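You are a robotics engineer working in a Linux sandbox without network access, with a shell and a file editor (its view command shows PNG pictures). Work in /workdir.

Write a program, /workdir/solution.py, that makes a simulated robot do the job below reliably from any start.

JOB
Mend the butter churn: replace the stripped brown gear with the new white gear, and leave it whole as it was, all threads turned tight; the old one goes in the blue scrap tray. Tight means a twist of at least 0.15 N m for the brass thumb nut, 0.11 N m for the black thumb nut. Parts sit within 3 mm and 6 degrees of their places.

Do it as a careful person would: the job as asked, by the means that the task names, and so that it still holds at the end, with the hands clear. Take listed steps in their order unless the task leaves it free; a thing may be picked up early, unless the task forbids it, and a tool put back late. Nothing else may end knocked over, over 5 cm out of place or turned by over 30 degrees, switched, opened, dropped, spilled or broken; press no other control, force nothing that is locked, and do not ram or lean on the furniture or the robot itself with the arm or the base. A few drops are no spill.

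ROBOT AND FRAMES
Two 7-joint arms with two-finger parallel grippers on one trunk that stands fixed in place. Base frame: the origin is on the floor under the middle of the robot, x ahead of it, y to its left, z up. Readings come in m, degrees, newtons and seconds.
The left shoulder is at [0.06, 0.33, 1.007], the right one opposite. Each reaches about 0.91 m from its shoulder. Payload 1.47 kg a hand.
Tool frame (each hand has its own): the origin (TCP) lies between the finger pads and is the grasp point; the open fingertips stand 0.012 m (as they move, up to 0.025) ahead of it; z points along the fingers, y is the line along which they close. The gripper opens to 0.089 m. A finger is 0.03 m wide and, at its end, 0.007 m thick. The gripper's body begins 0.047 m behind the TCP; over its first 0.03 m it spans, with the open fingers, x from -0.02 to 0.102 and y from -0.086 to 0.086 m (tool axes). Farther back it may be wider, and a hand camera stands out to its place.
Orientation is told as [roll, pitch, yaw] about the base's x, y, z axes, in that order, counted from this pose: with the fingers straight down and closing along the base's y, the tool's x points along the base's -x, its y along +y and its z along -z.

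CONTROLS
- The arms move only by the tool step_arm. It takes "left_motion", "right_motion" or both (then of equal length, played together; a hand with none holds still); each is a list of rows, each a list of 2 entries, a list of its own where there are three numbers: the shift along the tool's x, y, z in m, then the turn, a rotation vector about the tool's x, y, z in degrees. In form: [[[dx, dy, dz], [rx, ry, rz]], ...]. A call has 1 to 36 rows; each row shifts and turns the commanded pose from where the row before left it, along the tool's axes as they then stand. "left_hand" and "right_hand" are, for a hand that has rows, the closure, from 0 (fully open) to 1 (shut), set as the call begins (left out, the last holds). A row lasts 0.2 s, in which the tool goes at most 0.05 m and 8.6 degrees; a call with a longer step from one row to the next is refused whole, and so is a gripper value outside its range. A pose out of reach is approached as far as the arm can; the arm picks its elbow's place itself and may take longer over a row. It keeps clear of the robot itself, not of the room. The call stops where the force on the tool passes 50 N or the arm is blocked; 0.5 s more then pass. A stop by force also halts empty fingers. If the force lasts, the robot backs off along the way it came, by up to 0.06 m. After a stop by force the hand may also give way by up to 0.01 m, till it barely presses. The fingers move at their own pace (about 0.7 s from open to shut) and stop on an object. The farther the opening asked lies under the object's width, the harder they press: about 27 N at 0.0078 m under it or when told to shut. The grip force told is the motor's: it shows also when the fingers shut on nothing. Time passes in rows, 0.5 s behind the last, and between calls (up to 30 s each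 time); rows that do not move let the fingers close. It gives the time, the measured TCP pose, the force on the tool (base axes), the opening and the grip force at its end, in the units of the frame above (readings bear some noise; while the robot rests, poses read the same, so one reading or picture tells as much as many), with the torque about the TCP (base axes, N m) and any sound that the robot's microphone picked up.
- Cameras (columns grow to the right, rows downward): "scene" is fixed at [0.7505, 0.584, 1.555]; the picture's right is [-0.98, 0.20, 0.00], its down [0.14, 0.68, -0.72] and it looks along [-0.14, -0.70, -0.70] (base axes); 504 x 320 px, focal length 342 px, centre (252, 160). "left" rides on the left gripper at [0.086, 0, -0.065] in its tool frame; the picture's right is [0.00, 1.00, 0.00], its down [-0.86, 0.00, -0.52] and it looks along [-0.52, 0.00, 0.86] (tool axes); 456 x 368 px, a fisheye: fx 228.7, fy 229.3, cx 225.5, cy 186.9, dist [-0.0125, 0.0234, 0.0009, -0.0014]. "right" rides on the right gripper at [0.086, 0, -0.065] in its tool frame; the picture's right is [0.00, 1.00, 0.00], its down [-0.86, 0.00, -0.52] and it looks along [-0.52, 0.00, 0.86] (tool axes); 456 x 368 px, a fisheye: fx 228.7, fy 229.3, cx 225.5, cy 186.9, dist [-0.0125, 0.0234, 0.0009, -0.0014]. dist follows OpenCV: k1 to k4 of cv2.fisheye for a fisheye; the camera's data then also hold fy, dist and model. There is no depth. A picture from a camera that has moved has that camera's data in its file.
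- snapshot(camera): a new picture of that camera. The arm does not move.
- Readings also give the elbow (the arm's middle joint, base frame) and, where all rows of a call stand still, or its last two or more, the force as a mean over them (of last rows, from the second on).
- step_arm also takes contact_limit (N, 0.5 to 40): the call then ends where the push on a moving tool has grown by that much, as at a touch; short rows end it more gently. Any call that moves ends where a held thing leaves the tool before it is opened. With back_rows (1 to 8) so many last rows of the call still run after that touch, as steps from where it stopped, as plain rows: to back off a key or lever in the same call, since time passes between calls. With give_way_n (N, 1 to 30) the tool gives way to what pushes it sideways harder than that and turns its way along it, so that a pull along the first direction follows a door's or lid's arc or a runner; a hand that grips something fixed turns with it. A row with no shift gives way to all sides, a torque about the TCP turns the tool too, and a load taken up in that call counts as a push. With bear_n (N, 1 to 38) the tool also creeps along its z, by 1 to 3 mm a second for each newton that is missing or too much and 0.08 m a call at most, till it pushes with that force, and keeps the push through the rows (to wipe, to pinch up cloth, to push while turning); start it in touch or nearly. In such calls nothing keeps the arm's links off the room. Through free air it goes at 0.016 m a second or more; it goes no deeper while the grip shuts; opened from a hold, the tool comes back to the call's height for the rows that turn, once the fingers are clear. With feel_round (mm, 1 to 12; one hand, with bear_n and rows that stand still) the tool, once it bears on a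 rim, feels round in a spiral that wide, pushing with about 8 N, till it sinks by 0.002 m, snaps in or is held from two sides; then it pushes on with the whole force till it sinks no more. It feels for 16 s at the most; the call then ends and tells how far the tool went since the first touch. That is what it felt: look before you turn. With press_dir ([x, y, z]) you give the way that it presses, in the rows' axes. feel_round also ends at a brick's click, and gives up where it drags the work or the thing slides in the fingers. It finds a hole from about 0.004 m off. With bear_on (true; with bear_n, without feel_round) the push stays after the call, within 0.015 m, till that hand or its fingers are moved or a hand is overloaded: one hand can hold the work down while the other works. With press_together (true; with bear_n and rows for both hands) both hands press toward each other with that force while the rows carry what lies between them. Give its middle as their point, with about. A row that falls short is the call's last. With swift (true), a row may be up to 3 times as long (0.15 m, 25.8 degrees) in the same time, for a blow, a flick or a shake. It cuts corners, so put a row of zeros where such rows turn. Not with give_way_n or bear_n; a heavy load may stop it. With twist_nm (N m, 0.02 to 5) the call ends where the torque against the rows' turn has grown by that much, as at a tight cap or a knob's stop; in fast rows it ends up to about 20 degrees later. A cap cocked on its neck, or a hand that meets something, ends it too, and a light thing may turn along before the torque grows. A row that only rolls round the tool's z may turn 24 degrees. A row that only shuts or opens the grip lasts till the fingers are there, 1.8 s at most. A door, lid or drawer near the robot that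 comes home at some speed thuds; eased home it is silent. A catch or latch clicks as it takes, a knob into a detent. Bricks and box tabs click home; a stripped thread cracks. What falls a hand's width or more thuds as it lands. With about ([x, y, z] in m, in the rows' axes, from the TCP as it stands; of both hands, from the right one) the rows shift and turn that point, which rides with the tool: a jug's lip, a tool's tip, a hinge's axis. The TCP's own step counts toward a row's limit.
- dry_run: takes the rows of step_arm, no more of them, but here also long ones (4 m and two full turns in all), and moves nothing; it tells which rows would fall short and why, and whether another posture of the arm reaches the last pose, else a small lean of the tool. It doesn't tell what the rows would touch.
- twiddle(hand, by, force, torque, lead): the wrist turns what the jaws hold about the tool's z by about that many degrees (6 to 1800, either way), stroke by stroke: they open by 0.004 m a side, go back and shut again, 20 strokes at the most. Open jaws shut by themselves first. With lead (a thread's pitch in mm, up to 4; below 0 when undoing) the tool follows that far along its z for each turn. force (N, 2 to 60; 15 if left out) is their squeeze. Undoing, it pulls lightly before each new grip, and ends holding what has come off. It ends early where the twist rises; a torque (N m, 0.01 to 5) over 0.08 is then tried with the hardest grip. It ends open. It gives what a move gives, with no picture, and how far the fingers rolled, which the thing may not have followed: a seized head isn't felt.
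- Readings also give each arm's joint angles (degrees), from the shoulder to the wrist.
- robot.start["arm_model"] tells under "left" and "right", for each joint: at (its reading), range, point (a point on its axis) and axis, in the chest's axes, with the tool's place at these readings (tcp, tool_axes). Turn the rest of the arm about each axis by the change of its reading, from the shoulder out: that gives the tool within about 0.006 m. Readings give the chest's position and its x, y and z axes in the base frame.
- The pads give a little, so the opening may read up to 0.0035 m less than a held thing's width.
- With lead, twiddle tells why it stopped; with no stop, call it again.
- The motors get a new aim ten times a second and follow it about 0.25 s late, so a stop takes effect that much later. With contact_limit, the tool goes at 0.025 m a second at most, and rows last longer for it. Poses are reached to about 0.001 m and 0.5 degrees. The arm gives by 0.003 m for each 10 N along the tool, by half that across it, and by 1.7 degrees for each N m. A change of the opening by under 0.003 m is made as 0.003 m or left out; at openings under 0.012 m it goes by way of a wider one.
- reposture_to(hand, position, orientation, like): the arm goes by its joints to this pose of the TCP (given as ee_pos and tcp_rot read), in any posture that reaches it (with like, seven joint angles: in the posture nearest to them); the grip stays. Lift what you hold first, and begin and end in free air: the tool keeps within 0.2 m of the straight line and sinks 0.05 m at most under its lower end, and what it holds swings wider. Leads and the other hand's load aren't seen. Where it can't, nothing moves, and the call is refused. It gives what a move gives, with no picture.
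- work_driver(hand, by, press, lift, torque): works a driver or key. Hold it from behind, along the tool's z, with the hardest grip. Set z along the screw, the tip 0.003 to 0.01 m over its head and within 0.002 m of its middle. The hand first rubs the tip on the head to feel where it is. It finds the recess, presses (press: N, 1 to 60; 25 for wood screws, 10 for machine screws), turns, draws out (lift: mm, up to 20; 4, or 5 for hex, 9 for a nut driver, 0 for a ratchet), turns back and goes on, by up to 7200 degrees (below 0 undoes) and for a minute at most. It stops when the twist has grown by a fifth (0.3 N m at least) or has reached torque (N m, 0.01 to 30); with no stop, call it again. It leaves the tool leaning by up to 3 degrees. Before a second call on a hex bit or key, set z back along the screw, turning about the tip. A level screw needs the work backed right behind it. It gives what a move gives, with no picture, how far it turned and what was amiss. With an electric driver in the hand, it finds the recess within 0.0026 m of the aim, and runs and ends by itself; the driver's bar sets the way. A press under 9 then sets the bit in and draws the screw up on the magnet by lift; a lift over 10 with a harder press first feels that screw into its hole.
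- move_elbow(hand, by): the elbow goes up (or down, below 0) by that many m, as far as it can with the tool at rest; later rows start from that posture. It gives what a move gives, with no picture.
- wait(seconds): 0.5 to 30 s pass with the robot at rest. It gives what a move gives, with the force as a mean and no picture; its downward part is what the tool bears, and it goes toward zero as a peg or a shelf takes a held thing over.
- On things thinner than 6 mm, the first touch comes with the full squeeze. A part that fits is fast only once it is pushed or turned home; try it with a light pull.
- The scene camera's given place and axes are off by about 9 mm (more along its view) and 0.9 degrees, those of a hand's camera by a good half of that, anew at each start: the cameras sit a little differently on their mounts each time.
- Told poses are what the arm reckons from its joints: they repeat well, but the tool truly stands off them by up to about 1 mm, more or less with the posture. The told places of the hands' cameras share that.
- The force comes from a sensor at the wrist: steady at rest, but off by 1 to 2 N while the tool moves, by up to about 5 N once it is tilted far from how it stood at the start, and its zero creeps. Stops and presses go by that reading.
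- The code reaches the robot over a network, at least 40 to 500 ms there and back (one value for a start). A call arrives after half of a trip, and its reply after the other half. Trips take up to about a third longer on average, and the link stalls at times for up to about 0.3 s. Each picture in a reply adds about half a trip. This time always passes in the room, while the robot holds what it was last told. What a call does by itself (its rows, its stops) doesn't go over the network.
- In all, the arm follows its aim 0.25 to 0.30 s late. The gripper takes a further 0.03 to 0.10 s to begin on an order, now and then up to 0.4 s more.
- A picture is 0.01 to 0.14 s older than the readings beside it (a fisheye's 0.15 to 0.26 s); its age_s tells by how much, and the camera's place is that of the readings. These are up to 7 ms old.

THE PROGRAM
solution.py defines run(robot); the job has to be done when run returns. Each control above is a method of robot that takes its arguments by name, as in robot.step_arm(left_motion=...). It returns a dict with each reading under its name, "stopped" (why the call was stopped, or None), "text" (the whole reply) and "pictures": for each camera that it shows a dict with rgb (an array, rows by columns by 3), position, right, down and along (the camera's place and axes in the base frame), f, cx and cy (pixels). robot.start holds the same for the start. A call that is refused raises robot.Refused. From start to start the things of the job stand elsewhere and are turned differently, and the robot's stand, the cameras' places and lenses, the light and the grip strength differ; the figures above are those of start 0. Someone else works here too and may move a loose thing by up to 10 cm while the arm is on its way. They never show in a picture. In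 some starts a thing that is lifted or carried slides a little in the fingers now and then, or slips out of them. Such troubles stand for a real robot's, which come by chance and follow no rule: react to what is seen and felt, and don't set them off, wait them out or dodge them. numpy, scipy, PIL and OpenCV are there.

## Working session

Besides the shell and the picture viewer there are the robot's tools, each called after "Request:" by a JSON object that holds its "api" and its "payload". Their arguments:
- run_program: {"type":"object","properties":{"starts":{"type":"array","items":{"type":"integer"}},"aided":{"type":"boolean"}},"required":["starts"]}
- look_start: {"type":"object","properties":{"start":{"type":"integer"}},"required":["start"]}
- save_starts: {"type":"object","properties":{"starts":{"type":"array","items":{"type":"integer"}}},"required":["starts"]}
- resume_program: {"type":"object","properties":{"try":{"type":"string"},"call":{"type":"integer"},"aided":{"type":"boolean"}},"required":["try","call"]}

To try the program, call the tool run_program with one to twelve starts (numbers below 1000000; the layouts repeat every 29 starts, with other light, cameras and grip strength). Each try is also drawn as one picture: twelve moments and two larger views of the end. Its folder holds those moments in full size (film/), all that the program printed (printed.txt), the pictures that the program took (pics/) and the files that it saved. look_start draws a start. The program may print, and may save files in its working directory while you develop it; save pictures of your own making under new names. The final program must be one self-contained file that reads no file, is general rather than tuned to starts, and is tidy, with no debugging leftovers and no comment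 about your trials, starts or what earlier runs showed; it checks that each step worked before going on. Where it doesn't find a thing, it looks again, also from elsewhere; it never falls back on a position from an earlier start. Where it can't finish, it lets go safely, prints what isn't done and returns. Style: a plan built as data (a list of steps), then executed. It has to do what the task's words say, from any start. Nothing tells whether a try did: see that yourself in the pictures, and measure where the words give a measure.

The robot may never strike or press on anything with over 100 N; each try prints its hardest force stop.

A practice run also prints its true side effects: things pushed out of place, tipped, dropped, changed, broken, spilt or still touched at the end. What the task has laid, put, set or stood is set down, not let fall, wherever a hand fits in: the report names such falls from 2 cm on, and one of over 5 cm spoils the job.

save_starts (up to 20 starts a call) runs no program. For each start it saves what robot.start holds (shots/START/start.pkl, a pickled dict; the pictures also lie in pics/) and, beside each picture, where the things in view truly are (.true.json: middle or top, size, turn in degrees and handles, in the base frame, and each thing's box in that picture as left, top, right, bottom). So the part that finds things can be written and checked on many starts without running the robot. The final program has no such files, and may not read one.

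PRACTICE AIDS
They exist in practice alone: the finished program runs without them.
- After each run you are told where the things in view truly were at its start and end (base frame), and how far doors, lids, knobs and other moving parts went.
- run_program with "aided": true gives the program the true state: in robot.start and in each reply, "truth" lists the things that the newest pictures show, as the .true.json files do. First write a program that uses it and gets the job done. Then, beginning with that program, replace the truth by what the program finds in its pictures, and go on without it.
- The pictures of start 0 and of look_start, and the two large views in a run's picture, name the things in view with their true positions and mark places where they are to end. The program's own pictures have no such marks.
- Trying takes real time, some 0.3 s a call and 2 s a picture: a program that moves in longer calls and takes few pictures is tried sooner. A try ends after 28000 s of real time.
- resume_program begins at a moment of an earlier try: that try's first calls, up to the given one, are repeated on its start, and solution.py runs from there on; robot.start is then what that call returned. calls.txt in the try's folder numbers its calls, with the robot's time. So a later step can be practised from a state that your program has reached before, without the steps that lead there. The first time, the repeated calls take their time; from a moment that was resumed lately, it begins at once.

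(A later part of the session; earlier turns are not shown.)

View /workdir/runs/059_start326/film.png

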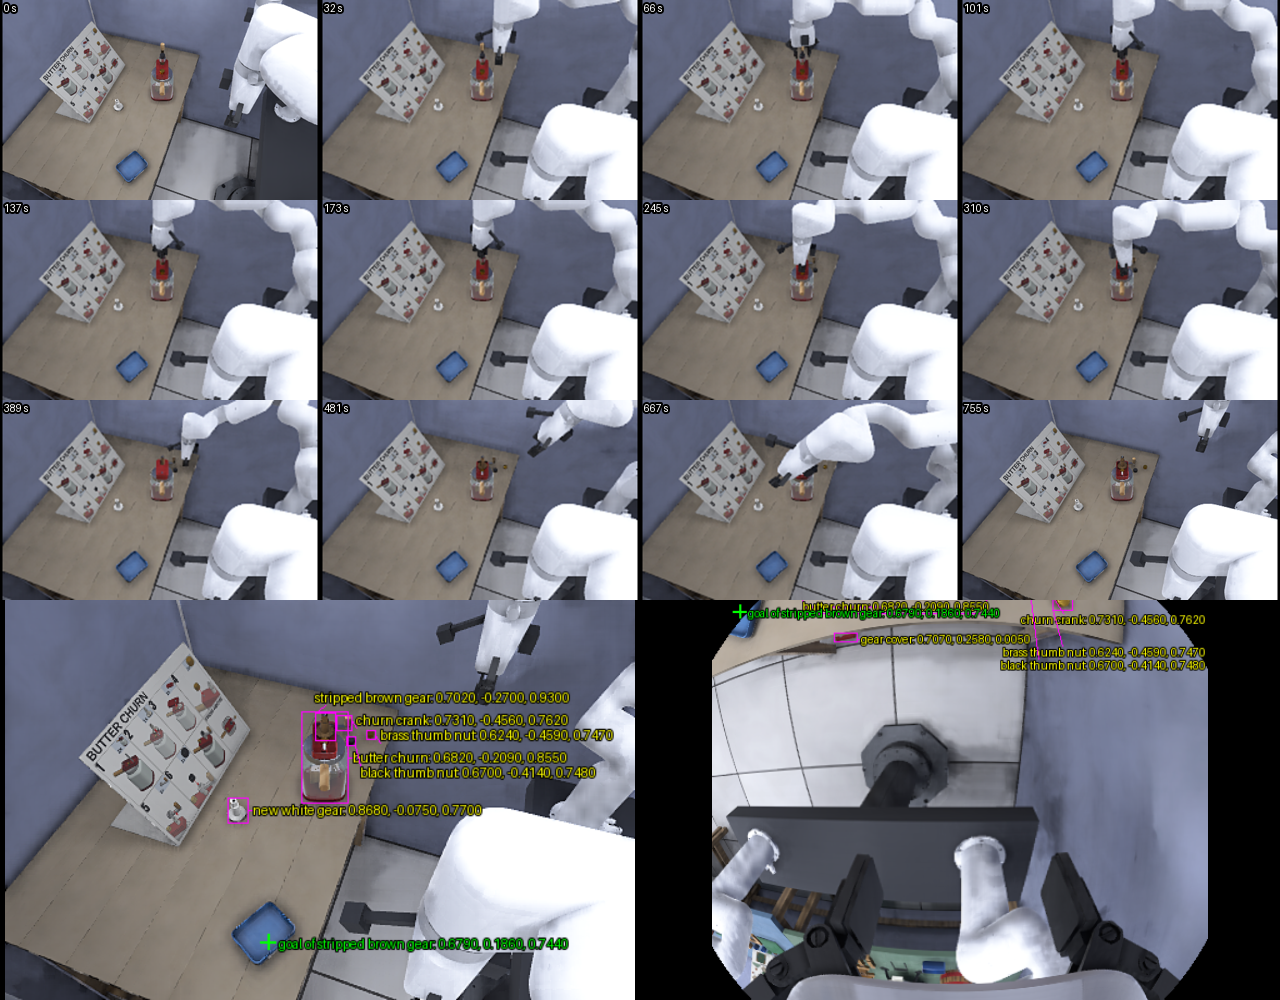

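```bash
cd /workdir; cat src/a_head.py src/b_things.py src/c_hand.py
```

```text
"""Mends the butter churn: takes it apart, swaps the gear and puts it together again.

Lengths are in m, angles in degrees.  A hand's pose is (x, y, z, yaw, lean x, lean y), where the lean
tells how far the fingers point away from straight down.  A thing's place is (x, y, z of its foot, yaw).
"""
from contextlib import suppress
from dataclasses import dataclass
from itertools import product

import cv2
import numpy as np
from scipy import ndimage
from scipy.optimize import least_squares
from scipy.spatial.transform import Rotation


class Trouble(Exception):
    """A step did not work."""


# ---------------------------------------------------------------- geometry

FINGERS_DOWN = np.diag([-1.0, 1.0, -1.0])
UP = np.array([0.0, 0.0, 1.0])


def norm(v):
    return np.linalg.norm(v, axis=-1)


def unit(v):
    return v / np.maximum(norm(v), 1e-9)[..., None]


def dot(a, b):
    return np.sum(a * b, -1, keepdims=True)


def wrap(angle, period=360.0):
    return (angle + period / 2) % period - period / 2


def heading(yaw):
    a = np.radians(yaw)
    return np.stack([np.cos(a), np.sin(a), np.zeros_like(a)], -1)


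def bearing(v):
    return np.degrees(np.arctan2(v[..., 1], v[..., 0]))


def turned(rotvec):
    return Rotation.from_rotvec(rotvec, degrees=True).as_matrix()


def yawed(yaw):
    return turned(np.multiply.outer(yaw, UP))


def axes_of(pose):
    """The tool's axes, as columns, at one pose or at many."""
    lean = np.stack([pose[..., 5], -pose[..., 4], np.zeros_like(pose[..., 4])], -1)
    return turned(lean) @ yawed(pose[..., 3]) @ FINGERS_DOWN


def pose_of(position, axes, near_yaw):
    z = axes[:, 2]
    lean = unit(z[:2]) * np.degrees(np.arctan2(norm(z[:2]), -z[2]))
    upright = turned([-lean[1], lean[0], 0.0]) @ axes @ FINGERS_DOWN
    return np.r_[position, near_yaw + wrap(bearing(upright[:, 0]) - near_yaw), lean]


def tool_pose(position, yaw, tilt=0.0):
    """Poses with a level closing line; a tilt swings the fingers toward the camera's side."""
    yaw = np.asarray(yaw, float)
    lean = -np.asarray(tilt, float)[..., None] * heading(yaw)[..., :2]
    return np.concatenate([position, yaw[..., None], lean], -1)


def shifted(pose, dx=0.0, dy=0.0, dz=0.0, yaw=0.0):
    return pose + np.array([dx, dy, dz, yaw, 0.0, 0.0])


def point_of(place, x=0.0, z=0.0):
    """The point x along a thing's own axis and z over its foot."""
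    return place[..., :3] + x * heading(place[..., 3]) + z * UP


def placed(points, place):
    """Points of a thing's frame in the base frame."""
    return points @ yawed(place[3]).T + place[:3]


def backed(poses, distance):
    """The poses drawn back along their fingers."""
    return poses - distance * np.concatenate([axes_of(poses)[..., 2], np.zeros_like(poses[..., :3])], -1)


def grid(low, high, cell, z=0.0):
    x, y = (np.arange(a, b, cell) for a, b in zip(low[:2], high[:2]))
    return np.stack(np.broadcast_arrays(x[:, None], y[None], z), -1)


def ramp(value, low, high):
    return np.clip((value - low) / (high - low), 0, 1)


def bell(value, spread):
    return np.exp(-0.5 * (value / spread) ** 2)


def sampled(poses, step, turn):
    """Poses along the straight legs between the given ones, without the first."""
    out = []
    for a, b in zip(poses, poses[1:]):
        angle = np.hypot(b[3] - a[3], norm(b[4:] - a[4:]))
        count = int(np.ceil(max(norm(b[:3] - a[:3]) / step, angle / turn, 1e-6)))
        out += [a + (b - a) * (i + 1) / count for i in range(count)]
    return np.array(out)


def tips_ahead(opening):
    """How far the fingertips stand ahead of the TCP."""
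    return float(np.interp(opening, [0.0, 0.022, 0.036, 0.06, 0.089], [0.0247, 0.025, 0.0243, 0.0212, 0.0126]))


# ---------------------------------------------------------------- the things of the job


@dataclass(frozen=True)
class Solid:
    """An upright prism with rounded corners; its middle lies x along the thing's own axis."""
    x: float
    length: float
    width: float
    corner: float
    bottom: float
    top: float

    def outline(self, spacing):
        """Points round its outline, and their outward normals."""
        a, b, r = self.length / 2 - self.corner, self.width / 2 - self.corner, self.corner
        corners = np.array([(a, -b, 0), (a, b, 0), (-a, b, 0), (-a, -b, 0), (a, -b, 0)])
        points, normals = [], []
        for k, (start, end) in enumerate(zip(corners, corners[1:])):
            side, arc = (int(np.ceil(length / spacing - 1e-6)) for length in (norm(end - start), np.pi / 2 * r))
            points += [start + (end - start) * (i + 0.5) / side for i in range(side)] + [end] * arc
            normals += [90.0 * k] * side + [90.0 * (k + (i + 0.5) / arc) for i in range(arc)]
        normals = heading(np.array(normals))
        return np.array(points) + r * normals + [self.x, 0.0, 0.0], normals

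    def shell(self, spacing):
        ring = self.outline(spacing)[0]
        return np.vstack([ring + self.bottom * UP, ring + self.top * UP])

    def distance(self, points):
        """Signed distance of points that are given in the thing's frame."""
        x = np.abs(points[..., 0] - self.x) - self.length / 2 + self.corner
        y = np.abs(points[..., 1]) - self.width / 2 + self.corner
        flat = np.hypot(np.maximum(x, 0), np.maximum(y, 0)) + np.minimum(np.maximum(x, y), 0) - self.corner
        high = np.maximum(points[..., 2] - self.top, self.bottom - points[..., 2])
        return np.hypot(np.maximum(flat, 0), np.maximum(high, 0)) + np.minimum(np.maximum(flat, high), 0)


def cylinder(diameter, bottom, top, x=0.0):
    return Solid(x, diameter, diameter, diameter / 2, bottom, top)


@dataclass(frozen=True)
class Mark:
    """A coloured piece of a thing, as the cameras see it."""
    solid: Solid
    colour: str
    weight: float = 1.0     # its part in the thing's score; below 0 where the colour is missing
    edge: str = "solid"     # the edge that stands out: all the "solid", its "far" side, its "top" face, or none


@dataclass(frozen=True)
class Lie:
    """A way in which a part can come to rest: spun about its own z, then tipped over toward its x."""
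    tip: float
    spin: float = 0.0
    grip: tuple = (0.0, 0.0, 0.0)       # where the fingers take it then, in its own frame


@dataclass(eq=False)
class Thing:
    name: str
    solids: tuple
    marks: tuple
    round: bool = False
    width: float = 0.0      # between the fingers, which take it round its own origin
    grip_z: float = 0.0     # height of the TCP over its foot
    slack: float = 0.012    # how far it can slide down between the fingers
    seat: tuple = ()        # x and z of its foot on the churn
    lift: float = 0.0       # how far it rises from its seat till it is free
    face: tuple = ()        # x and z of a point of its top that fingertips can touch
    lies: tuple = ()        # how it can lie after a fall, other than on its foot
    pitch: float = 0.0
    tight: float = 0.0
    where: str = "churn"    # or "table", "hand", "tray", "lost"
    place: np.ndarray = None

    @property
    def height(self):
        return max(solid.top for solid in self.solids)

    @property
    def tall(self):
        return self.height > 2 * self.radius

    @property
    def radius(self):
        return max(abs(solid.x) + solid.length / 2 for solid in self.solids)

    def shell(self, spacing):
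        return np.vstack([solid.shell(spacing) for solid in self.solids])

    def distance(self, points):
        points = (points - self.place[:3]) @ yawed(self.place[3])
        return np.min([solid.distance(points) for solid in self.solids], 0)


STUD_X, POST_X = -0.0315, 0.0315
JAR, LID = Solid(0.0, 0.116, 0.116, 0.025, 0.0, 0.135), cylinder(0.098, 0.135, 0.154)
HOUSING = Solid(0.0065, 0.108, 0.058, 0.011, 0.154, 0.172)
COVERED = Solid(0.0065, 0.108, 0.058, 0.011, 0.172, 0.182)
HANDLE = Solid(-0.092, 0.07, 0.018, 0.0, 0.15, 0.168)
STUD, POST = cylinder(0.005, 0.182, 0.191, STUD_X), cylinder(0.006, 0.172, 0.230, POST_X)
TRAY, TRAY_FLOOR = Solid(0.0, 0.11, 0.09, 0.014, 0.0, 0.022), 0.004
DISC, SHAFT = cylinder(0.047, 0.0, 0.008), cylinder(0.0205, 0.008, 0.045)
SQUARE = Solid(0.0, 0.014, 0.014, 0.0, 0.045, 0.060)
COVER = Solid(0.0, 0.108, 0.058, 0.011, 0.0, 0.010)
HUB, ARM = cylinder(0.03, 0.0, 0.019), Solid(0.036, 0.042, 0.014, 0.0, 0.0, 0.009)
KNOB = cylinder(0.02, 0.012, 0.042, 0.067)
BRASS, BLACK = cylinder(0.024, 0.0, 0.015), cylinder(0.025, 0.0, 0.016)


def make_things():
    gear = dict(solids=(DISC, SHAFT, SQUARE), round=True, width=0.0205, grip_z=0.046, slack=0.024,
                seat=(POST_X, 0.160), lift=0.070, face=(0.0, SQUARE.top), lies=(Lie(108.0, 0.0, (0.0, 0.0, 0.035)),))
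    bore = Mark(cylinder(0.0093, SQUARE.top, SQUARE.top), "black", 0.0, "top")
    nut = dict(round=True, grip_z=0.028, lift=0.009, lies=(Lie(90.0, 0.0, (0.0, 0.0, 0.008)),))
    by_knob = (KNOB.x, 0.0, 0.03)
    opened = (Mark(HOUSING, "red", 1.3, "far"), Mark(cylinder(DISC.width, 0.16, HOUSING.top, POST_X), "red", -0.4, ""))
    things = [
        Thing("churn", (JAR, LID, HOUSING, HANDLE, STUD, POST), opened, width=0.058, grip_z=0.184, where="table"),
        Thing("tray", (TRAY,), (Mark(TRAY, "blue"),), where="table"),
        Thing("white gear", marks=(Mark(DISC, "grey"), bore), where="table", **gear),
        Thing("brown gear", marks=(Mark(DISC, "amber"), bore), **gear),
        Thing("cover", (COVER,), (Mark(COVER, "red"), Mark(cylinder(0.016, 0.0, 0.005, 0.025), "red", -0.2, "")),
              width=0.058, grip_z=0.0235, slack=0.009, seat=(HOUSING.x, HOUSING.top), lift=0.058,
              face=(-0.011, COVER.top)),
        Thing("crank", (HUB, ARM, KNOB), (Mark(HUB, "grey", 0.5, "top"), Mark(ARM, "grey", 0.3, "top"),
                                          Mark(KNOB, "amber", 0.4)),
              width=0.03, grip_z=0.028, seat=(POST_X, 0.202), lift=0.028, face=(0.0, HUB.top),
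              lies=(Lie(90.0, 90.0, by_knob), Lie(90.0, -90.0, by_knob), Lie(160.0, 180.0, (0.0, 0.0, 0.01)))),
        Thing("brass nut", (BRASS,), (Mark(BRASS, "brass"),), width=0.024, seat=(STUD_X, 0.182),
              face=(0.0, BRASS.top), pitch=0.0008, tight=0.15, **nut),
        Thing("black nut", (BLACK,), (Mark(BLACK, "black"),), width=0.025, seat=(POST_X, 0.221),
              face=(0.0, BLACK.top), pitch=0.001, tight=0.11, **nut)]
    return {thing.name: thing for thing in things}
# ---------------------------------------------------------------- a hand and its arm

FULL_OPENING = 0.0888
STILL = [[0.0, 0.0, 0.0], [0.0, 0.0, 0.0]]
CAMERA_AT = np.array([0.086, 0.0, -0.065])
WRIST_RANGE = 155.0
BULGE = (0.085, 0.047)      # offset and radius with which the forearm stands out sideways at elbow and wrist
ELBOW_ROOM = 0.013
NO_LOAD = np.zeros((0, 4))


def load_of(thing, place, pose):
    """Small balls, in the tool's axes, round a thing that is held at this pose."""
    points = (placed(thing.shell(0.012), place) - pose[:3]) @ axes_of(pose)
    return np.c_[points, np.full(len(points), 0.001)]


class Hand:
    """Moves one hand, keeps track of its commanded pose and knows the arm's shape."""

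    def __init__(self, robot, side):
        self.robot, self.side, self.reply = robot, side, robot.start
        self.sign = 1.0 if side == "left" else -1.0
        self.model = robot.start["arm_model"][side]
        self.chest = np.array(robot.start["chest position"])
        points, tcp = np.array(self.model["point"]), np.array(self.model["tcp"])
        self.shoulder = points[0] + self.chest
        self.upper, self.fore = norm(points[3] - points[0]), norm(points[4] - points[3])
        self.length = float((tcp - points[4]) @ np.array(self.model["tool_axes"][2]))
        self.offset = np.sqrt(norm(tcp - points[4]) ** 2 - self.length ** 2)
        self.rest = tool_pose(np.r_[self.shoulder[:2] + [0.33, -0.05 * self.sign], self.shoulder[2] + 0.12], 180.0)
        self.aim = self.rest.copy()
        self.aim = self.pose
        self.mount, self.calibrated = np.zeros(7), False
        self.held, self.hold, self.way, self.load = None, None, None, NO_LOAD
        self.dead_ends = np.zeros((0, 6))       # poses to which it has found no way

    def reading(self, name):
        return np.array(self.reply[f"{self.side}_{name}"], float)

    @property
    def pose(self):
        axes = Rotation.from_euler("xyz", self.reading("tcp_rot"), degrees=True).as_matrix() @ FINGERS_DOWN
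        return pose_of(self.reading("ee_pos"), axes, self.aim[3])

    @property
    def opening(self):
        return float(self.reading("gripper_width"))

    def outward(self, position):
        """The yaw at which the wrist is in the middle of its range, with the camera facing the robot."""
        return 180.0 + bearing(position[..., :3] - self.shoulder)

    def wrist_yaw(self, position, yaw):
        middle = self.outward(position)
        return middle + wrap(yaw - middle)

    def shuns(self, poses):
        """For many poses: whether they lie close to a dead end."""
        return np.any(norm((poses[:, None] - self.dead_ends) * [1, 1, 1, 0.001, 0.004, 0.004]) < 0.025, 1)

    def take(self, thing, way):
        """Notes where in the hand a thing lies, from its place and the hand's pose."""
        pose = self.pose
        self.held, self.way, thing.where = thing, way, "hand"
        self.hold = np.r_[(thing.place[:3] - pose[:3]) @ yawed(pose[3]), thing.place[3] - pose[3]]
        self.load = load_of(thing, thing.place, pose)

    def give_up(self, where):
        """Notes that the held thing is now elsewhere, at the place where the hand has it."""
        self.held.place, self.held.where = self.held_place, where
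        self.held, self.load = None, NO_LOAD

    @property
    def held_place(self):
        pose = self.pose
        return np.r_[placed(self.hold[:3], pose), pose[3] + self.hold[3]]

    def pose_for(self, place, yaw):
        """The pose, at a yaw of the hand, that brings the held thing's foot to a place."""
        return tool_pose(place[:3] - yawed(yaw) @ self.hold[:3], yaw, self.way.tilt)

    def play(self, rows, opening=None, **options):
        if opening is not None:
            options[f"{self.side}_hand"] = float(np.clip(1 - opening / FULL_OPENING, 0, 1))
        self.reply = self.robot.step_arm(**{f"{self.side}_motion": rows}, **options)
        return self.reply["stopped"]

    def move(self, *poses, step=0.035, turn=8.0, settle=0, opening=None, **options):
        """Goes through the poses; tells why it stopped, if it did.  Rows are cut to the robot's resolution."""
        targets = sampled([self.aim, *poses], step, turn)
        for first in range(0, len(targets), 32):
            chunk, rows = targets[first:first + 32], []
            start, position, axes = self.aim, self.aim[:3], axes_of(self.aim)
            for target in chunk:
                shift = np.round(axes.T @ (target[:3] - position), 4)
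                rotvec = np.round(Rotation.from_matrix(axes.T @ axes_of(target)).as_rotvec(degrees=True), 1)
                position, axes = position + axes @ shift, axes @ turned(rotvec)
                rows.append([shift.tolist(), rotvec.tolist()])
            last = first + 32 >= len(targets)
            stopped = self.play(rows + [STILL] * (settle if last else 0), opening, **options)
            self.aim = pose_of(position, axes, chunk[-1][3])
            if stopped:
                self.resume_from(np.vstack([start, chunk]))
                return stopped
            if last:
                error = self.pose - self.aim
                astray = norm(error[:3]) > 0.003 or norm(error[3:]) > 1.5
                self.aim = self.aim + error * (1.0 if astray else 0.3 if settle and not options else 0.0)
        return None

    def resume_from(self, path):
        """After a stop the commanded pose lies on the path as far as the tool got, or is the measured one."""
        path = sampled(list(path), 0.0002, 1.0)
        self.aim = path[np.argmin(norm(path[:, :3] - self.reading("ee_pos")))]
        if "row's line" not in self.reply["text"] or norm(self.aim[:3] - self.pose[:3]) > 0.003:
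            self.aim = self.pose

    def feel(self, dz, force, step=0.003):
        """Goes up or down slowly; tells whether it met something."""
        return bool(self.move(shifted(self.aim, dz=dz), step=step, contact_limit=force))

    def grip(self, opening):
        self.play([STILL], opening)
        return self.opening

    def comply(self, rows, **options):
        """Stands for so many rows and gives way to what the fingers close on or push in."""
        self.play([STILL] * rows, give_way_n=1, **options)
        self.aim = self.pose

    def roll(self, yaw, rate=23.0, settle=0, **options):
        """Rolls the upright hand to a yaw; tells whether it was stopped."""
        count = int(np.ceil(abs(yaw - self.aim[3]) / rate)) or 1
        turns = np.diff(np.round(np.linspace(0, self.aim[3] - yaw, count + 1), 1))
        rows = [[[0.0, 0.0, 0.0], [0.0, 0.0, float(turn)]] for turn in turns]
        before = self.reading("joint angles")[6]
        stopped = self.play(rows + [STILL] * settle, **options)
        if stopped or options:
            self.aim = shifted(self.aim, yaw=self.sign * (self.reading("joint angles")[6] - before))
            self.aim = self.pose    # its yaw counts whole turns as the wrist's joint does
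        else:
            self.aim = shifted(self.aim, yaw=-turns.sum())
        return bool(stopped)

    def chain(self, joints, pose):
        """At these joint angles: a point on each joint's axis, the axes, the TCP, and its way and turn to a pose."""
        turn, shift, points, axes = np.eye(3), self.chest, [], []
        for angle, at, point, axis in zip(joints, *(np.array(self.model[k]) for k in ("at", "point", "axis"))):
            points, axes = points + [turn @ point + shift], axes + [turn @ axis]
            step = turned(unit(axis) * (angle - at))
            turn, shift = turn @ step, turn @ (point - step @ point) + shift
        tcp, tool = turn @ self.model["tcp"] + shift, turn @ np.array(self.model["tool_axes"]).T
        miss = np.r_[pose[:3] - tcp, Rotation.from_matrix(axes_of(pose) @ tool.T).as_rotvec()]
        return np.array(points), np.array(axes), tcp, miss

    def posture(self, pose, twist, near):
        """The joint angles, near the given ones, that reach a pose with the upper arm's joint at a twist."""
        def misses(change):
            return np.r_[self.chain(near + change, pose)[3], 1e-3 * (near[2] + change[2] - twist), 1e-5 * change]

        return near + least_squares(misses, np.zeros(7)).x

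    def reposture(self, pose, joints):
        angles = Rotation.from_matrix(axes_of(pose) @ FINGERS_DOWN).as_euler("xyz", degrees=True)
        self.reply = self.robot.reposture_to(hand=self.side, position=pose[:3].tolist(), orientation=angles.tolist(),
                                             like=joints.tolist())
        self.aim = pose.copy()
        if norm(self.pose[:3] - pose[:3]) > 0.01:
            self.aim = self.pose
            raise Trouble(f"the {self.side} arm did not get into its posture")

    def straighten(self):
        """Goes to the rest pose with the elbow up, in the plane of shoulder and wrist."""
        self.reposture(self.rest, self.posture(self.rest, 0.0, [0.0, -10.0, 0.0, 110.0, 0.0, 80.0, 0.0]))

    def elbow_room(self, joints, poses, wall):
        """How far the forearm stays from the side wall, and the elbow from swinging wide, along these poses.

        The robot follows them with the least motion of its joints.
        """
        room = np.inf
        for pose in poses:
            points, axes, tcp, miss = self.chain(joints, pose)
            rates = np.c_[np.cross(axes, tcp - points), axes]
            joints = joints + np.degrees(rates @ np.linalg.solve(rates.T @ rates + 0.0004 * np.eye(6), miss))
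            bulges = (points + BULGE[0] * self.sign * axes)[[3, 5]]
            aside = (points[3] - self.shoulder) @ unit(np.cross(UP, points[5] - self.shoulder))
            room = min(room, bulges[:, 1].min() - BULGE[1] - wall, 0.185 - abs(aside))
        return room

    def set_elbow(self, path, wall):
        """Turns the elbow about the resting tool first, if it would swing too far on a path; tells its room then."""
        poses, joints = sampled([self.aim, *path, path[-1]], 0.02, 5.0), self.reading("joint angles")
        room = self.elbow_room(joints, poses, wall)
        if room > ELBOW_ROOM:
            return room
        twists = joints[2] / 2 + np.arange(-40, 41, 10)
        rooms = [self.elbow_room(self.posture(self.aim, twist, joints), poses, wall) for twist in twists]
        best = np.argmax(np.minimum(rooms, 2 * ELBOW_ROOM) - np.abs(twists - joints[2]) / 8000)
        if rooms[best] > room + 0.003:
            stages = int(abs(twists[best] - joints[2]) / 24) + 1      # in one long swing the tool would sag
            with suppress(self.robot.Refused):
                for twist in np.linspace(joints[2], twists[best], stages + 1)[1:]:
                    self.reposture(self.aim, self.posture(self.aim, twist, joints))
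        return self.elbow_room(self.reading("joint angles"), poses, wall)

    def limbs(self, poses):
        """For many poses: how much reach is to spare, the wrist, the forearm's way and the wrist's outer side."""
        z = axes_of(poses)[:, :, 2]
        flange = poses[:, :3] - self.length * z
        forearm, side = unit(flange - self.shoulder) - 0.25 * UP, unit(np.cross(UP, flange - self.shoulder))
        for _ in range(4):
            hinge = np.cross(forearm, z)
            hinge = unit(hinge * np.sign(dot(hinge, side)) + 0.15 * (side - z * dot(side, z)))
            wrist = flange - self.offset * np.cross(z, hinge)
            span = norm(wrist - self.shoulder)
            line = (wrist - self.shoulder) / span[:, None]
            cosine = (self.fore ** 2 + span ** 2 - self.upper ** 2) / (2 * self.fore * span)
            dip = (np.arccos(np.clip(cosine, -1, 1)) + 0.22)[:, None]
            forearm = line * np.cos(dip) - unit(UP - line * line[:, 2:]) * np.sin(dip)
        awkward = (dot(hinge, side)[:, 0] < 0.5) | (np.abs(poses[:, 3] - self.outward(poses)) > WRIST_RANGE + 10)
        return np.where(awkward, -1.0, self.upper + self.fore - span), wrist, forearm, self.sign * hinge

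    def spheres(self, poses, opening, load):
        """For many poses: the reach to spare and balls that enclose arm, hand and load (in tool axes)."""
        spare, wrist, forearm, outer = self.limbs(poses)
        tip, half = tips_ahead(opening), opening / 2
        balls = [(0.093, 0, -0.075, 0.026), (0.06, 0, -0.105, 0.015), (-0.045, 0, -0.11, 0.027),
                 (0, 0, -0.17, 0.045), (0, 0, -0.21, 0.045), (0, 0, -0.25, 0.045), *load]
        for s in (1, -1):
            balls += [(x, s * (half + 0.004), tip - back, 0.008) for x in (-0.008, 0.008) for back in (0.008, 0.026)]
            balls += [(0, s * (half + 0.016), -0.03, 0.018), (0, s * (0.046 + half / 2), -0.058, 0.018),
                      (0, s * 0.02, -0.08, 0.036), (0, s * 0.015, -0.12, 0.04)]
        balls = np.array(balls, float)
        centres = poses[:, None, :3] + np.einsum("nij,kj->nki", axes_of(poses), balls[:, :3])
        arm = np.array([(0, -0.015, 0.048), (0, 0.04, 0.05), (0, *BULGE), (0.06, 0.09, 0.035), (0.12, 0.075, 0.035),
                        (0.18, 0.035, 0.048), (0.25, 0, 0.056), (0.32, 0, 0.058)])
        limbs = wrist[:, None] - arm[:, :1] * forearm[:, None] + arm[:, 1:2] * outer[:, None]
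        link = (wrist + poses[:, :3] - 0.18 * axes_of(poses)[:, :, 2])[:, None] / 2
        return spare, np.concatenate([centres, limbs, link], 1), np.r_[balls[:, 3], arm[:, 2], 0.045]
```

```bash
cd /workdir; cat src/e_room.py src/f_eyes.py
```

```text
# ---------------------------------------------------------------- room to move

CELL = 0.005
MAP_LOW, MAP_HIGH = np.array([0.25, -1.0]), np.array([1.3, 1.0])
MARGIN = 0.015          # wanted between the arm and everything else
ROOMY = 0.012           # needed where the place can be chosen
LEAST_GAP = 0.003
ALL_ROUND = np.arange(0.0, 360.0, 10.0)


@dataclass(frozen=True)
class Grip:
    """A way to hold a thing: with the fingers tilted, and drawn back so that only their tips take it."""
    hand: Hand
    tilt: float = 0.0
    back: float = 0.0

    @property
    def reach(self):
        """About how far from the shoulder it has a thing on the table."""
        return self.hand.upper + self.hand.fore + self.hand.offset - 0.012 + 0.22 * np.sin(np.radians(self.tilt))


class Room:
    """The table top and what stands on and round it; finds poses and paths that keep clear."""

    def __init__(self, things):
        self.things = things
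        self.table_z = self.inland = self.open = self.wall = None

    def cells(self):
        return grid(MAP_LOW, MAP_HIGH, CELL, self.table_z)

    def map_table(self, views):
        """Takes the wood that the views show for the table top.  Behind and beside it things may stand."""
        cells = self.cells()
        wood = np.max([view.plan("wood", cells) for view in views], 0) > 0.5
        labels, _ = ndimage.label(ndimage.binary_opening(wood, iterations=4))
        table = (labels == 1 + np.argmax(np.bincount(labels.ravel())[1:])).astype(np.uint8)
        hull = cv2.fillConvexPoly(np.zeros_like(table), cv2.convexHull(cv2.findNonZero(table)), 1)
        for thing in self.standing():
            table[norm(cells[..., :2] - thing.place[:2]) < thing.radius + 0.025] = 1
        table = ndimage.binary_fill_holes(table & hull)
        beside = ~table.any(0) & table.any(1)[:, None]
        blocked = ~table & (np.maximum.accumulate(table, 0) | beside)
        self.inland = CELL * ndimage.distance_transform_edt(table)
        self.open = CELL * (ndimage.distance_transform_edt(~blocked) - ndimage.distance_transform_edt(blocked))
        self.wall = cells[0, table.sum(0) > 20, 1].min()

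    @staticmethod
    def read(field, points):
        index = (points[..., :2] - MAP_LOW) / CELL
        return ndimage.map_coordinates(field, [index[..., 0], index[..., 1]], order=1, mode="nearest")

    def standing(self, ignore=()):
        return [thing for thing in self.things.values()
                if thing.place is not None and thing.where not in ("hand", "lost") and thing not in ignore]

    def gaps(self, hand, poses, opening, load, ignore=()):
        """For many poses: how far arm, hand and load stay from everything, and from the end of the reach."""
        spare, centres, radii = hand.spheres(poses, opening, load)
        height, fine = centres[..., 2] - self.table_z, radii < 0.01       # fingertips and load may touch the table
        board = 0.94 * self.read(self.open, centres - 0.35 * height[..., None] * [1.0, 0.0, 0.0])
        gap = np.min([np.maximum(board, height - 0.3), centres[..., 1] - self.wall, height + 0.05 * fine], 0)
        for thing in self.standing(ignore):
            near = norm(centres - thing.place[:3] - thing.height / 2 * UP) < thing.radius + thing.height / 2 + 0.1
            gap[near] = np.minimum(gap[near], thing.distance(centres[near]))
        return np.minimum(np.minimum((gap - radii).min(1), 3 * spare), 0.05)

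    def access(self, hand, poses, thing, load=NO_LOAD):
        """The gaps of open fingers that come down on a thing, or leave it, at these poses."""
        opening, tray = wide_for(thing), self.things["tray"]
        ignore = [thing, tray] if norm(poses[0, :2] - tray.place[:2]) < 0.02 else [thing]
        ways = np.vstack([poses, backed(poses, 0.03), backed(poses, 0.06), shifted(poses, dz=0.03)])
        return (self.gaps(hand, ways, opening, load, ignore) - hand.shuns(ways)).reshape(4, -1).min(0)

    def route(self, hand, goal, opening, ignore=(), rolling=False):
        """Poses that lead the hand to the goal by a short and clear way, or None.

        Where it can't leave or arrive at its own yaw, it does so rolling from or to the middle of the wrist's range.
        """
        def gaps(poses):
            return self.gaps(hand, poses, opening, hand.load, ignore)

        def vias(pose):
            inward = unit(((hand.chest if rolling else hand.shoulder) - pose[:3]) * [1, 1, 0])
            heights = {max(pose[2], z) for z in (pose[2] + 0.02, *(self.table_z + np.arange(0.12, 0.45, 0.06)))}
            yaws = [pose[3], hand.outward(pose)] if rolling else [pose[3]]
            poses = np.array([np.r_[(pose[:3] + pull * inward)[:2], z, yaw, pose[4:]]
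                              for yaw, z, pull in product(yaws, sorted({pose[2], *heights}), (0.0, 0.04, 0.09, 0.16))])
            return [0] + [k for k in np.flatnonzero(gaps(poses) > LEAST_GAP) if k], poses

        def length(a, b):
            return max(norm(b[:3] - a[:3]), 0.002 * norm(b[3:] - a[3:])) + 0.3 * norm(b[:3] - a[:3])

        def penalty(a, b):
            key = (a.tobytes(), b.tobytes())
            if key not in known:
                poses = sampled([a, b], 0.01, 6.0)
                gap = gaps(poses)
                away = np.stack([norm(poses[:, :3] - end[:3]) for end in (start, goal)], 1)
                need = np.minimum(MARGIN, np.min(ends - 0.001 + 0.2 * away, 1))
                risky = np.any(gap < np.minimum(need, LEAST_GAP))
                off_table = (self.read(self.inland, poses) < 0.02).mean() * length(a, b) * (hand.held is not None)
                known[key] = np.inf if risky else 40 * np.max(need - gap, initial=0) + 2 * off_table
            return known[key]

        start, known, best = hand.aim, {}, (np.inf, None)
        ends = gaps(np.array([start, goal]))
        (firsts, leaving), (seconds, arriving) = vias(start), vias(goal)
        paths = [[start, leaving[i], arriving[k], goal] for i, k in product(firsts, seconds)]
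        for cost, path in sorted(((sum(map(length, p, p[1:])), p) for p in paths), key=lambda pair: pair[0]):
            for a, b in [path[:2], path[2:], path[1:3]]:
                cost += penalty(a, b) if cost < best[0] else 0.0
            best = min(best, (cost, path[1:]), key=lambda pair: pair[0])
        return best[1] if best[1] or rolling else self.route(hand, goal, opening, ignore, rolling=True)

    def viewpoint(self, hand, thing, points, yaw, height):
        """A pose, near a yaw, from which the hand's camera sees these points of a thing from about overhead."""
        target = (points.min(0) + points.max(0)) / 2
        radial = unit((target - hand.shoulder) * [1, 1, 0])
        turns = (*np.arange(-90, 91, 22.5), -135, 135, 180)
        turn, lean, aside, back, extra = np.array(list(product(
            turns, (0, 12, 24, 36), (0.02, 0.05, 0.09), (0, 0.04, 0.09, 0.15), (0, 0.04)))).T
        poses = np.c_[np.zeros((len(turn), 3)), hand.wrist_yaw(target, yaw + turn), lean[:, None] * radial[:2]]
        offset = -aside[:, None] * heading(poses[:, 3]) - back[:, None] * radial
        eyes = target + offset + (height + extra)[:, None] * UP
        poses[:, :3] = eyes - axes_of(poses) @ CAMERA_AT
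        rays = np.einsum("nki,nij->nkj", points - eyes[:, None], axes_of(poses))
        angles = np.degrees(np.arctan2(-rays[..., 0], rays[..., 2]))
        cut = np.mean((angles < -11) | (angles > free_view(hand) - 2) | (np.abs(rays[..., 1]) > rays[..., 2]), 1)
        sight = points[None, ::4, None] + np.linspace(0, 1, 12)[:, None] * (eyes[:, None] - points[::4])[:, :, None]
        others = [t for t in self.standing([thing]) if thing.where != "churn" and t.name == "churn"]
        hidden = sum(np.any(t.distance(sight) < 0.012, 2).mean(1) for t in others)
        cost = 8 * (cut + hidden + (np.abs(turn) > 90)) + 10 * norm(offset) + lean / 40 + np.abs(turn) / 60 + 5 * extra
        cost[(self.gaps(hand, poses, hand.opening, hand.load) < MARGIN) | hand.shuns(poses)] = np.inf
        if not np.isfinite(cost.min()):
            raise Trouble(f"the {hand.side} hand can't get a view of the {thing.name}")
        return poses[np.argmin(cost)]

    def grasp(self, grip, thing, place, need=ROOMY, yaws=ALL_ROUND):
        """The best pose with which a grip takes or leaves a thing at a place, and the room there; else None."""
        hand, yaws = grip.hand, grip.hand.wrist_yaw(place, np.asarray(yaws, float))
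        poses = tool_pose(np.tile(point_of(place, z=thing.grip_z), (len(yaws), 1)), yaws, np.full(len(yaws), grip.tilt))
        poses = backed(poses, grip.back)
        tips = tips_ahead(thing.width) * np.cos(np.radians(grip.tilt)) + 0.015 * abs(np.sin(np.radians(grip.tilt)))
        poses[:, 2] = np.maximum(poses[:, 2], place[2] + tips + 0.002)
        gaps = self.access(hand, poses, thing, hand.load if hand.held is thing else NO_LOAD)
        best = np.argmax(np.minimum(gaps, 0.03) - np.abs(yaws - hand.outward(place)) / 18000 - (gaps < need))
        return (poses[best], min(gaps[best], 0.03)) if gaps[best] >= need else (None, 0.0)

    def spots(self, thing, near, grips):
        """Free places on the table that these grips may reach, the best first."""
        spots = self.cells()[::3, ::3].reshape(-1, 3)
        inland = self.read(self.inland, spots) - 0.6 * thing.radius
        spare = np.min([grip.reach - norm(spots[:, :2] - grip.hand.shoulder[:2]) for grip in grips], 0)
        cost = 0.5 * norm(spots[:, :2] - near[:2]) + 2 * np.maximum(0.05 - inland, 0) + 2 * np.maximum(0.035 - spare, 0)
        cost[(inland < 0.02) | (spare < 0)] = np.inf
        for other in self.standing([thing]):
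            distance = np.min([other.distance(spots + z * UP) for z in (0.0, 0.16)], 0) - 0.6 * thing.radius
            wanted = 0.1 if other.height > 0.05 else 0.05
            cost += np.where(distance > 0.025, 2 * np.maximum(wanted - distance, 0), np.inf)
        best = np.argsort(cost)[:np.isfinite(cost).sum()]
        return np.c_[spots, np.zeros(len(spots))][np.r_[best[:80], best[80::3]]]


def wide_for(thing):
    return min(thing.width + 0.026, 0.086)


def free_view(hand):
    """The angle from the fingers' direction up to which neither they nor their load hide the view."""
    rays = hand.load[:, :3] - CAMERA_AT
    return float(np.min(np.degrees(np.arctan2(-rays[:, 0], rays[:, 2])) - 2, initial=FREE_VIEW))
# ---------------------------------------------------------------- finding the things

SURVEY = [(0.57, -0.33, 30.0), (0.57, -0.11, 30.0), (0.57, 0.11, 30.0),     # x, y and tilt of the right hand
          (0.68, 0.02, 40.0), (0.70, -0.18, 40.0), (0.70, -0.34, 40.0), (0.48, -0.2, 30.0)]
SEEN = 0.42             # the least score of a thing that is there
STANDING = 0.87         # and of one that stands on its foot, seen from close by


class Scout:
    """Moves the hands through free air and keeps the things' places up to date."""

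    def __init__(self, robot):
        self.robot, self.things = robot, make_things()
        self.churn, self.tray = self.things["churn"], self.things["tray"]
        self.cover, self.crank = self.things["cover"], self.things["crank"]
        self.left, self.right = Hand(robot, "left"), Hand(robot, "right")
        self.room, self.upright = Room(self.things), Grip(self.right)
        self.crank_turn, self.overviews = 0.0, []

    def check(self, hand, stopped=None):
        """Makes sure that a move went through and that the hand still has its load."""
        thing = hand.held
        if thing and abs(hand.opening - thing.width) > 0.005:
            hand.give_up("lost")
            hand.grip(wide_for(thing))
            hand.feel(0.03, 5, step=0.005)
            raise Trouble(f"the {thing.name} has slipped out of the {hand.side} hand")
        if stopped:
            raise Trouble(f"the {hand.side} hand was stopped: {stopped}")

    def go(self, hand, goal, opening=None, ignore=(), settle=0):
        if not hand.held and hand.reading("grip_force") > 5:
            hand.grip(hand.opening + 0.02)
        other = self.left if hand is self.right else self.right
        if goal is not hand.rest and norm(other.aim[:3] - other.rest[:3]) > 0.01:
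            self.go(other, other.rest)
        path = self.room.route(hand, goal, max(hand.opening, opening or 0.0), ignore)
        if path is None or not self.travel(hand, path, opening=opening, settle=settle):
            hand.dead_ends = np.vstack([hand.dead_ends, goal])
            hand.feel(0.015, 5, step=0.005)     # so that the next attempt begins higher up
            raise Trouble(f"the {hand.side} hand has no clear way")

    def travel(self, hand, path, **options):
        """Follows a path, in halves where the elbow has to be set anew on the way; tells whether it had room."""
        if hand.set_elbow(path, self.room.wall) > -0.005:
            self.check(hand, hand.move(*path, **options))
            return True
        poses = sampled([hand.aim, *path], 0.035, 8.0)
        return len(poses) > 4 and all(self.travel(hand, half, **options) for half in np.array_split(poses, 2))

    def snap(self, hand):
        return View(self.robot.snapshot(camera=hand.side)["pictures"][hand.side], hand.mount, free_view(hand))

    def marks(self, thing):
        if thing is not self.churn or self.cover.where != "churn":
            return thing.marks
        marks = [Mark(COVERED, "red", 0.9, "far")]
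        for nut in (nut for nut in self.things.values() if nut.pitch and nut.where == "churn"):
            x, z = nut.seat
            marks.append(Mark(cylinder(nut.width, z, z + nut.height, x), nut.marks[0].colour, 0.2, ""))
        return marks

    def seat_of(self, thing):
        turn = self.crank_turn if thing is self.crank else 0.0
        return np.r_[point_of(self.churn.place, *thing.seat), self.churn.place[3] + turn]

    def note(self, thing, place):
        """Notes a thing's place, and that of what it carries."""
        for other in self.things.values():
            if thing is self.tray and other.where == "tray":
                other.place[:2] += place[:2] - thing.place[:2]
        thing.place = place
        for other in self.things.values():
            if thing is self.churn and other.where == "churn":
                other.place = self.seat_of(other)

    def spot(self, thing, views, cells, least=SEEN):
        """Looks for a thing on the table in these views; gives its place, or None."""
        beneath = (self.cover, self.tray) if thing.where == "lost" else (self.cover,)      # it may lie on these
        bare = [t for t in self.things.values() if t.where == thing.name or t in beneath and t.where == "table"]
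        for view in views:
            view.hide([] if thing is self.churn else self.room.standing([thing, *bare]))
        allowed = np.min([norm(cells - hand.shoulder) for hand in (self.left, self.right)], 0) < 1.1
        if self.room.inland is not None:
            allowed &= self.room.read(self.room.inland, cells) > 0.01
        yaws = [0.0] if thing.round else np.arange(0.0, 180.0 if thing is self.tray else 360.0, 7.5)
        if thing is self.churn and thing.place is not None:
            yaws = thing.place[3] + np.arange(-60.0, 61.0, 7.5)
        score, place = search(views, self.marks(thing), cells, yaws, allowed)
        return place if score > least else None

    def overview(self, index):
        x, y, tilt = SURVEY[index]
        pose = tool_pose(np.array([x, y, self.right.shoulder[2] + 0.14]), 180.0, tilt)
        if self.room.inland is None:
            self.check(self.right, self.right.move(pose, settle=1))
        else:
            self.go(self.right, pose, settle=1)
        return self.snap(self.right)

    def survey(self):
        """Looks over the table for its height and extent, the churn, the tray and the new gear."""
        views = self.overviews = [self.overview(index) for index in range(3)]

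        def agreement(z):
            blue = np.sort([view.plan("blue", grid(MAP_LOW, MAP_HIGH, 0.01, z)) for view in views], 0)
            return blue[-2].sum() / (blue[-1].sum() + 10)

        self.room.table_z = max(np.arange(0.5, 0.95, 0.01), key=agreement) - TRAY.top / 2
        self.find(self.churn, views)
        place, _ = fit(views, self.marks(self.churn), self.churn.place, free=(0, 1, 2, 3), spans=(8, 5, 3, 2))
        self.room.table_z = place[2]
        self.note(self.churn, place)
        self.read_table()

    def read_table(self):
        self.find(self.tray, self.overviews)
        self.room.map_table(self.overviews)
        self.find(self.things["white gear"], self.overviews)

    def find(self, thing, views=()):
        """Searches the whole table, in the given views and then from more and more viewpoints."""
        views = list(views)
        for index in range(len(views), len(SURVEY) + 1):
            place = self.spot(thing, views, self.room.cells()) if len(views) > 1 else None
            if place is not None:
                return self.note(thing, place)
            views += [self.overview(index)] if index < len(SURVEY) else []
        raise Trouble(f"the {thing.name} is nowhere to be seen")

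    def locate(self, hand, thing, yaw=None, height=0.19):
        """Takes a close look at a thing, till it is seen where it was last noted; gives that view."""
        marks = self.marks(thing)
        for _ in range(4):
            points = placed(np.vstack([mark.solid.shell(0.012) for mark in marks if mark.edge]), thing.place)
            wanted = hand.outward(thing.place) if yaw is None else yaw
            self.go(hand, self.room.viewpoint(hand, thing, points, wanted, height), settle=1)
            view = self.snap(hand)
            place = self.spot(thing, [view], self.round_about(thing, 0.19))
            if place is None:
                self.find(thing)
                continue
            moved = norm(place[:2] - thing.place[:2])
            place, share = fit([view], marks, place, free=(0, 1) if thing.round else (0, 1, 3))
            self.note(thing, place)
            if moved < 0.02 and (share > 0.3 or not hand.calibrated or thing.where == "lost"):
                return view
        raise Trouble(f"the {thing.name} can't be made out")

    def round_about(self, thing, distance):
        return grid(thing.place - distance, thing.place + distance, 0.002, self.room.table_z)

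    def hand_near(self, thing):
        return self.left if thing.place[1] > 0.2 else self.right

    def lie_of(self, thing):
        """Finds a part that has fallen; tells how it lies and where to take it, unless it stands on its foot."""
        try:
            view = self.locate(self.hand_near(thing), thing, height=0.16)
        except Trouble:
            self.find(thing)
            raise
        if thing.lies and self.spot(thing, [view], self.round_about(thing, 0.12), STANDING) is None:
            ground = self.round_about(thing, max(thing.radius, thing.height) + 0.012)
            return best_lie(view, thing, ground[self.room.read(self.room.inland, ground) > 0.005])
        if thing.pitch and shows_hole(view, thing):
            return Lie(180.0), thing.place
        return None, thing.place

    def in_place(self, hand, thing):
        """Whether the hand's camera, from where it is, sees a thing's outline where it was noted."""
        place, share = fit([self.snap(hand)], thing.marks, thing.place, spans=(12, 6, 3))
        return share > 0.3 and norm(place[:2] - thing.place[:2]) < 0.012

    def calibrate(self, hand, thing, free=(0, 1, 3)):
        """Finds how the hand's camera sits on its mount, from several views of one thing."""
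        views, places = [], []
        for turn, height in ((0, 0.3), (-80, 0.19), (0, 0.17), (80, 0.19)):
            views.append(self.locate(hand, thing, hand.outward(thing.place) + turn, height))
            places.append(thing.place)
        place, share = fit(views, self.marks(thing), thing.place, free, (5, 3, 1.5, 1.5), places)
        if share < 0.7 or np.abs(hand.mount[:3]).max() > 0.025 or np.ptp(places, axis=0)[:2].max() > 0.03:
            hand.mount[:] = 0
            raise Trouble(f"the views of the {thing.name} don't agree")
        self.note(thing, place)
        hand.calibrated = True
        return views
```

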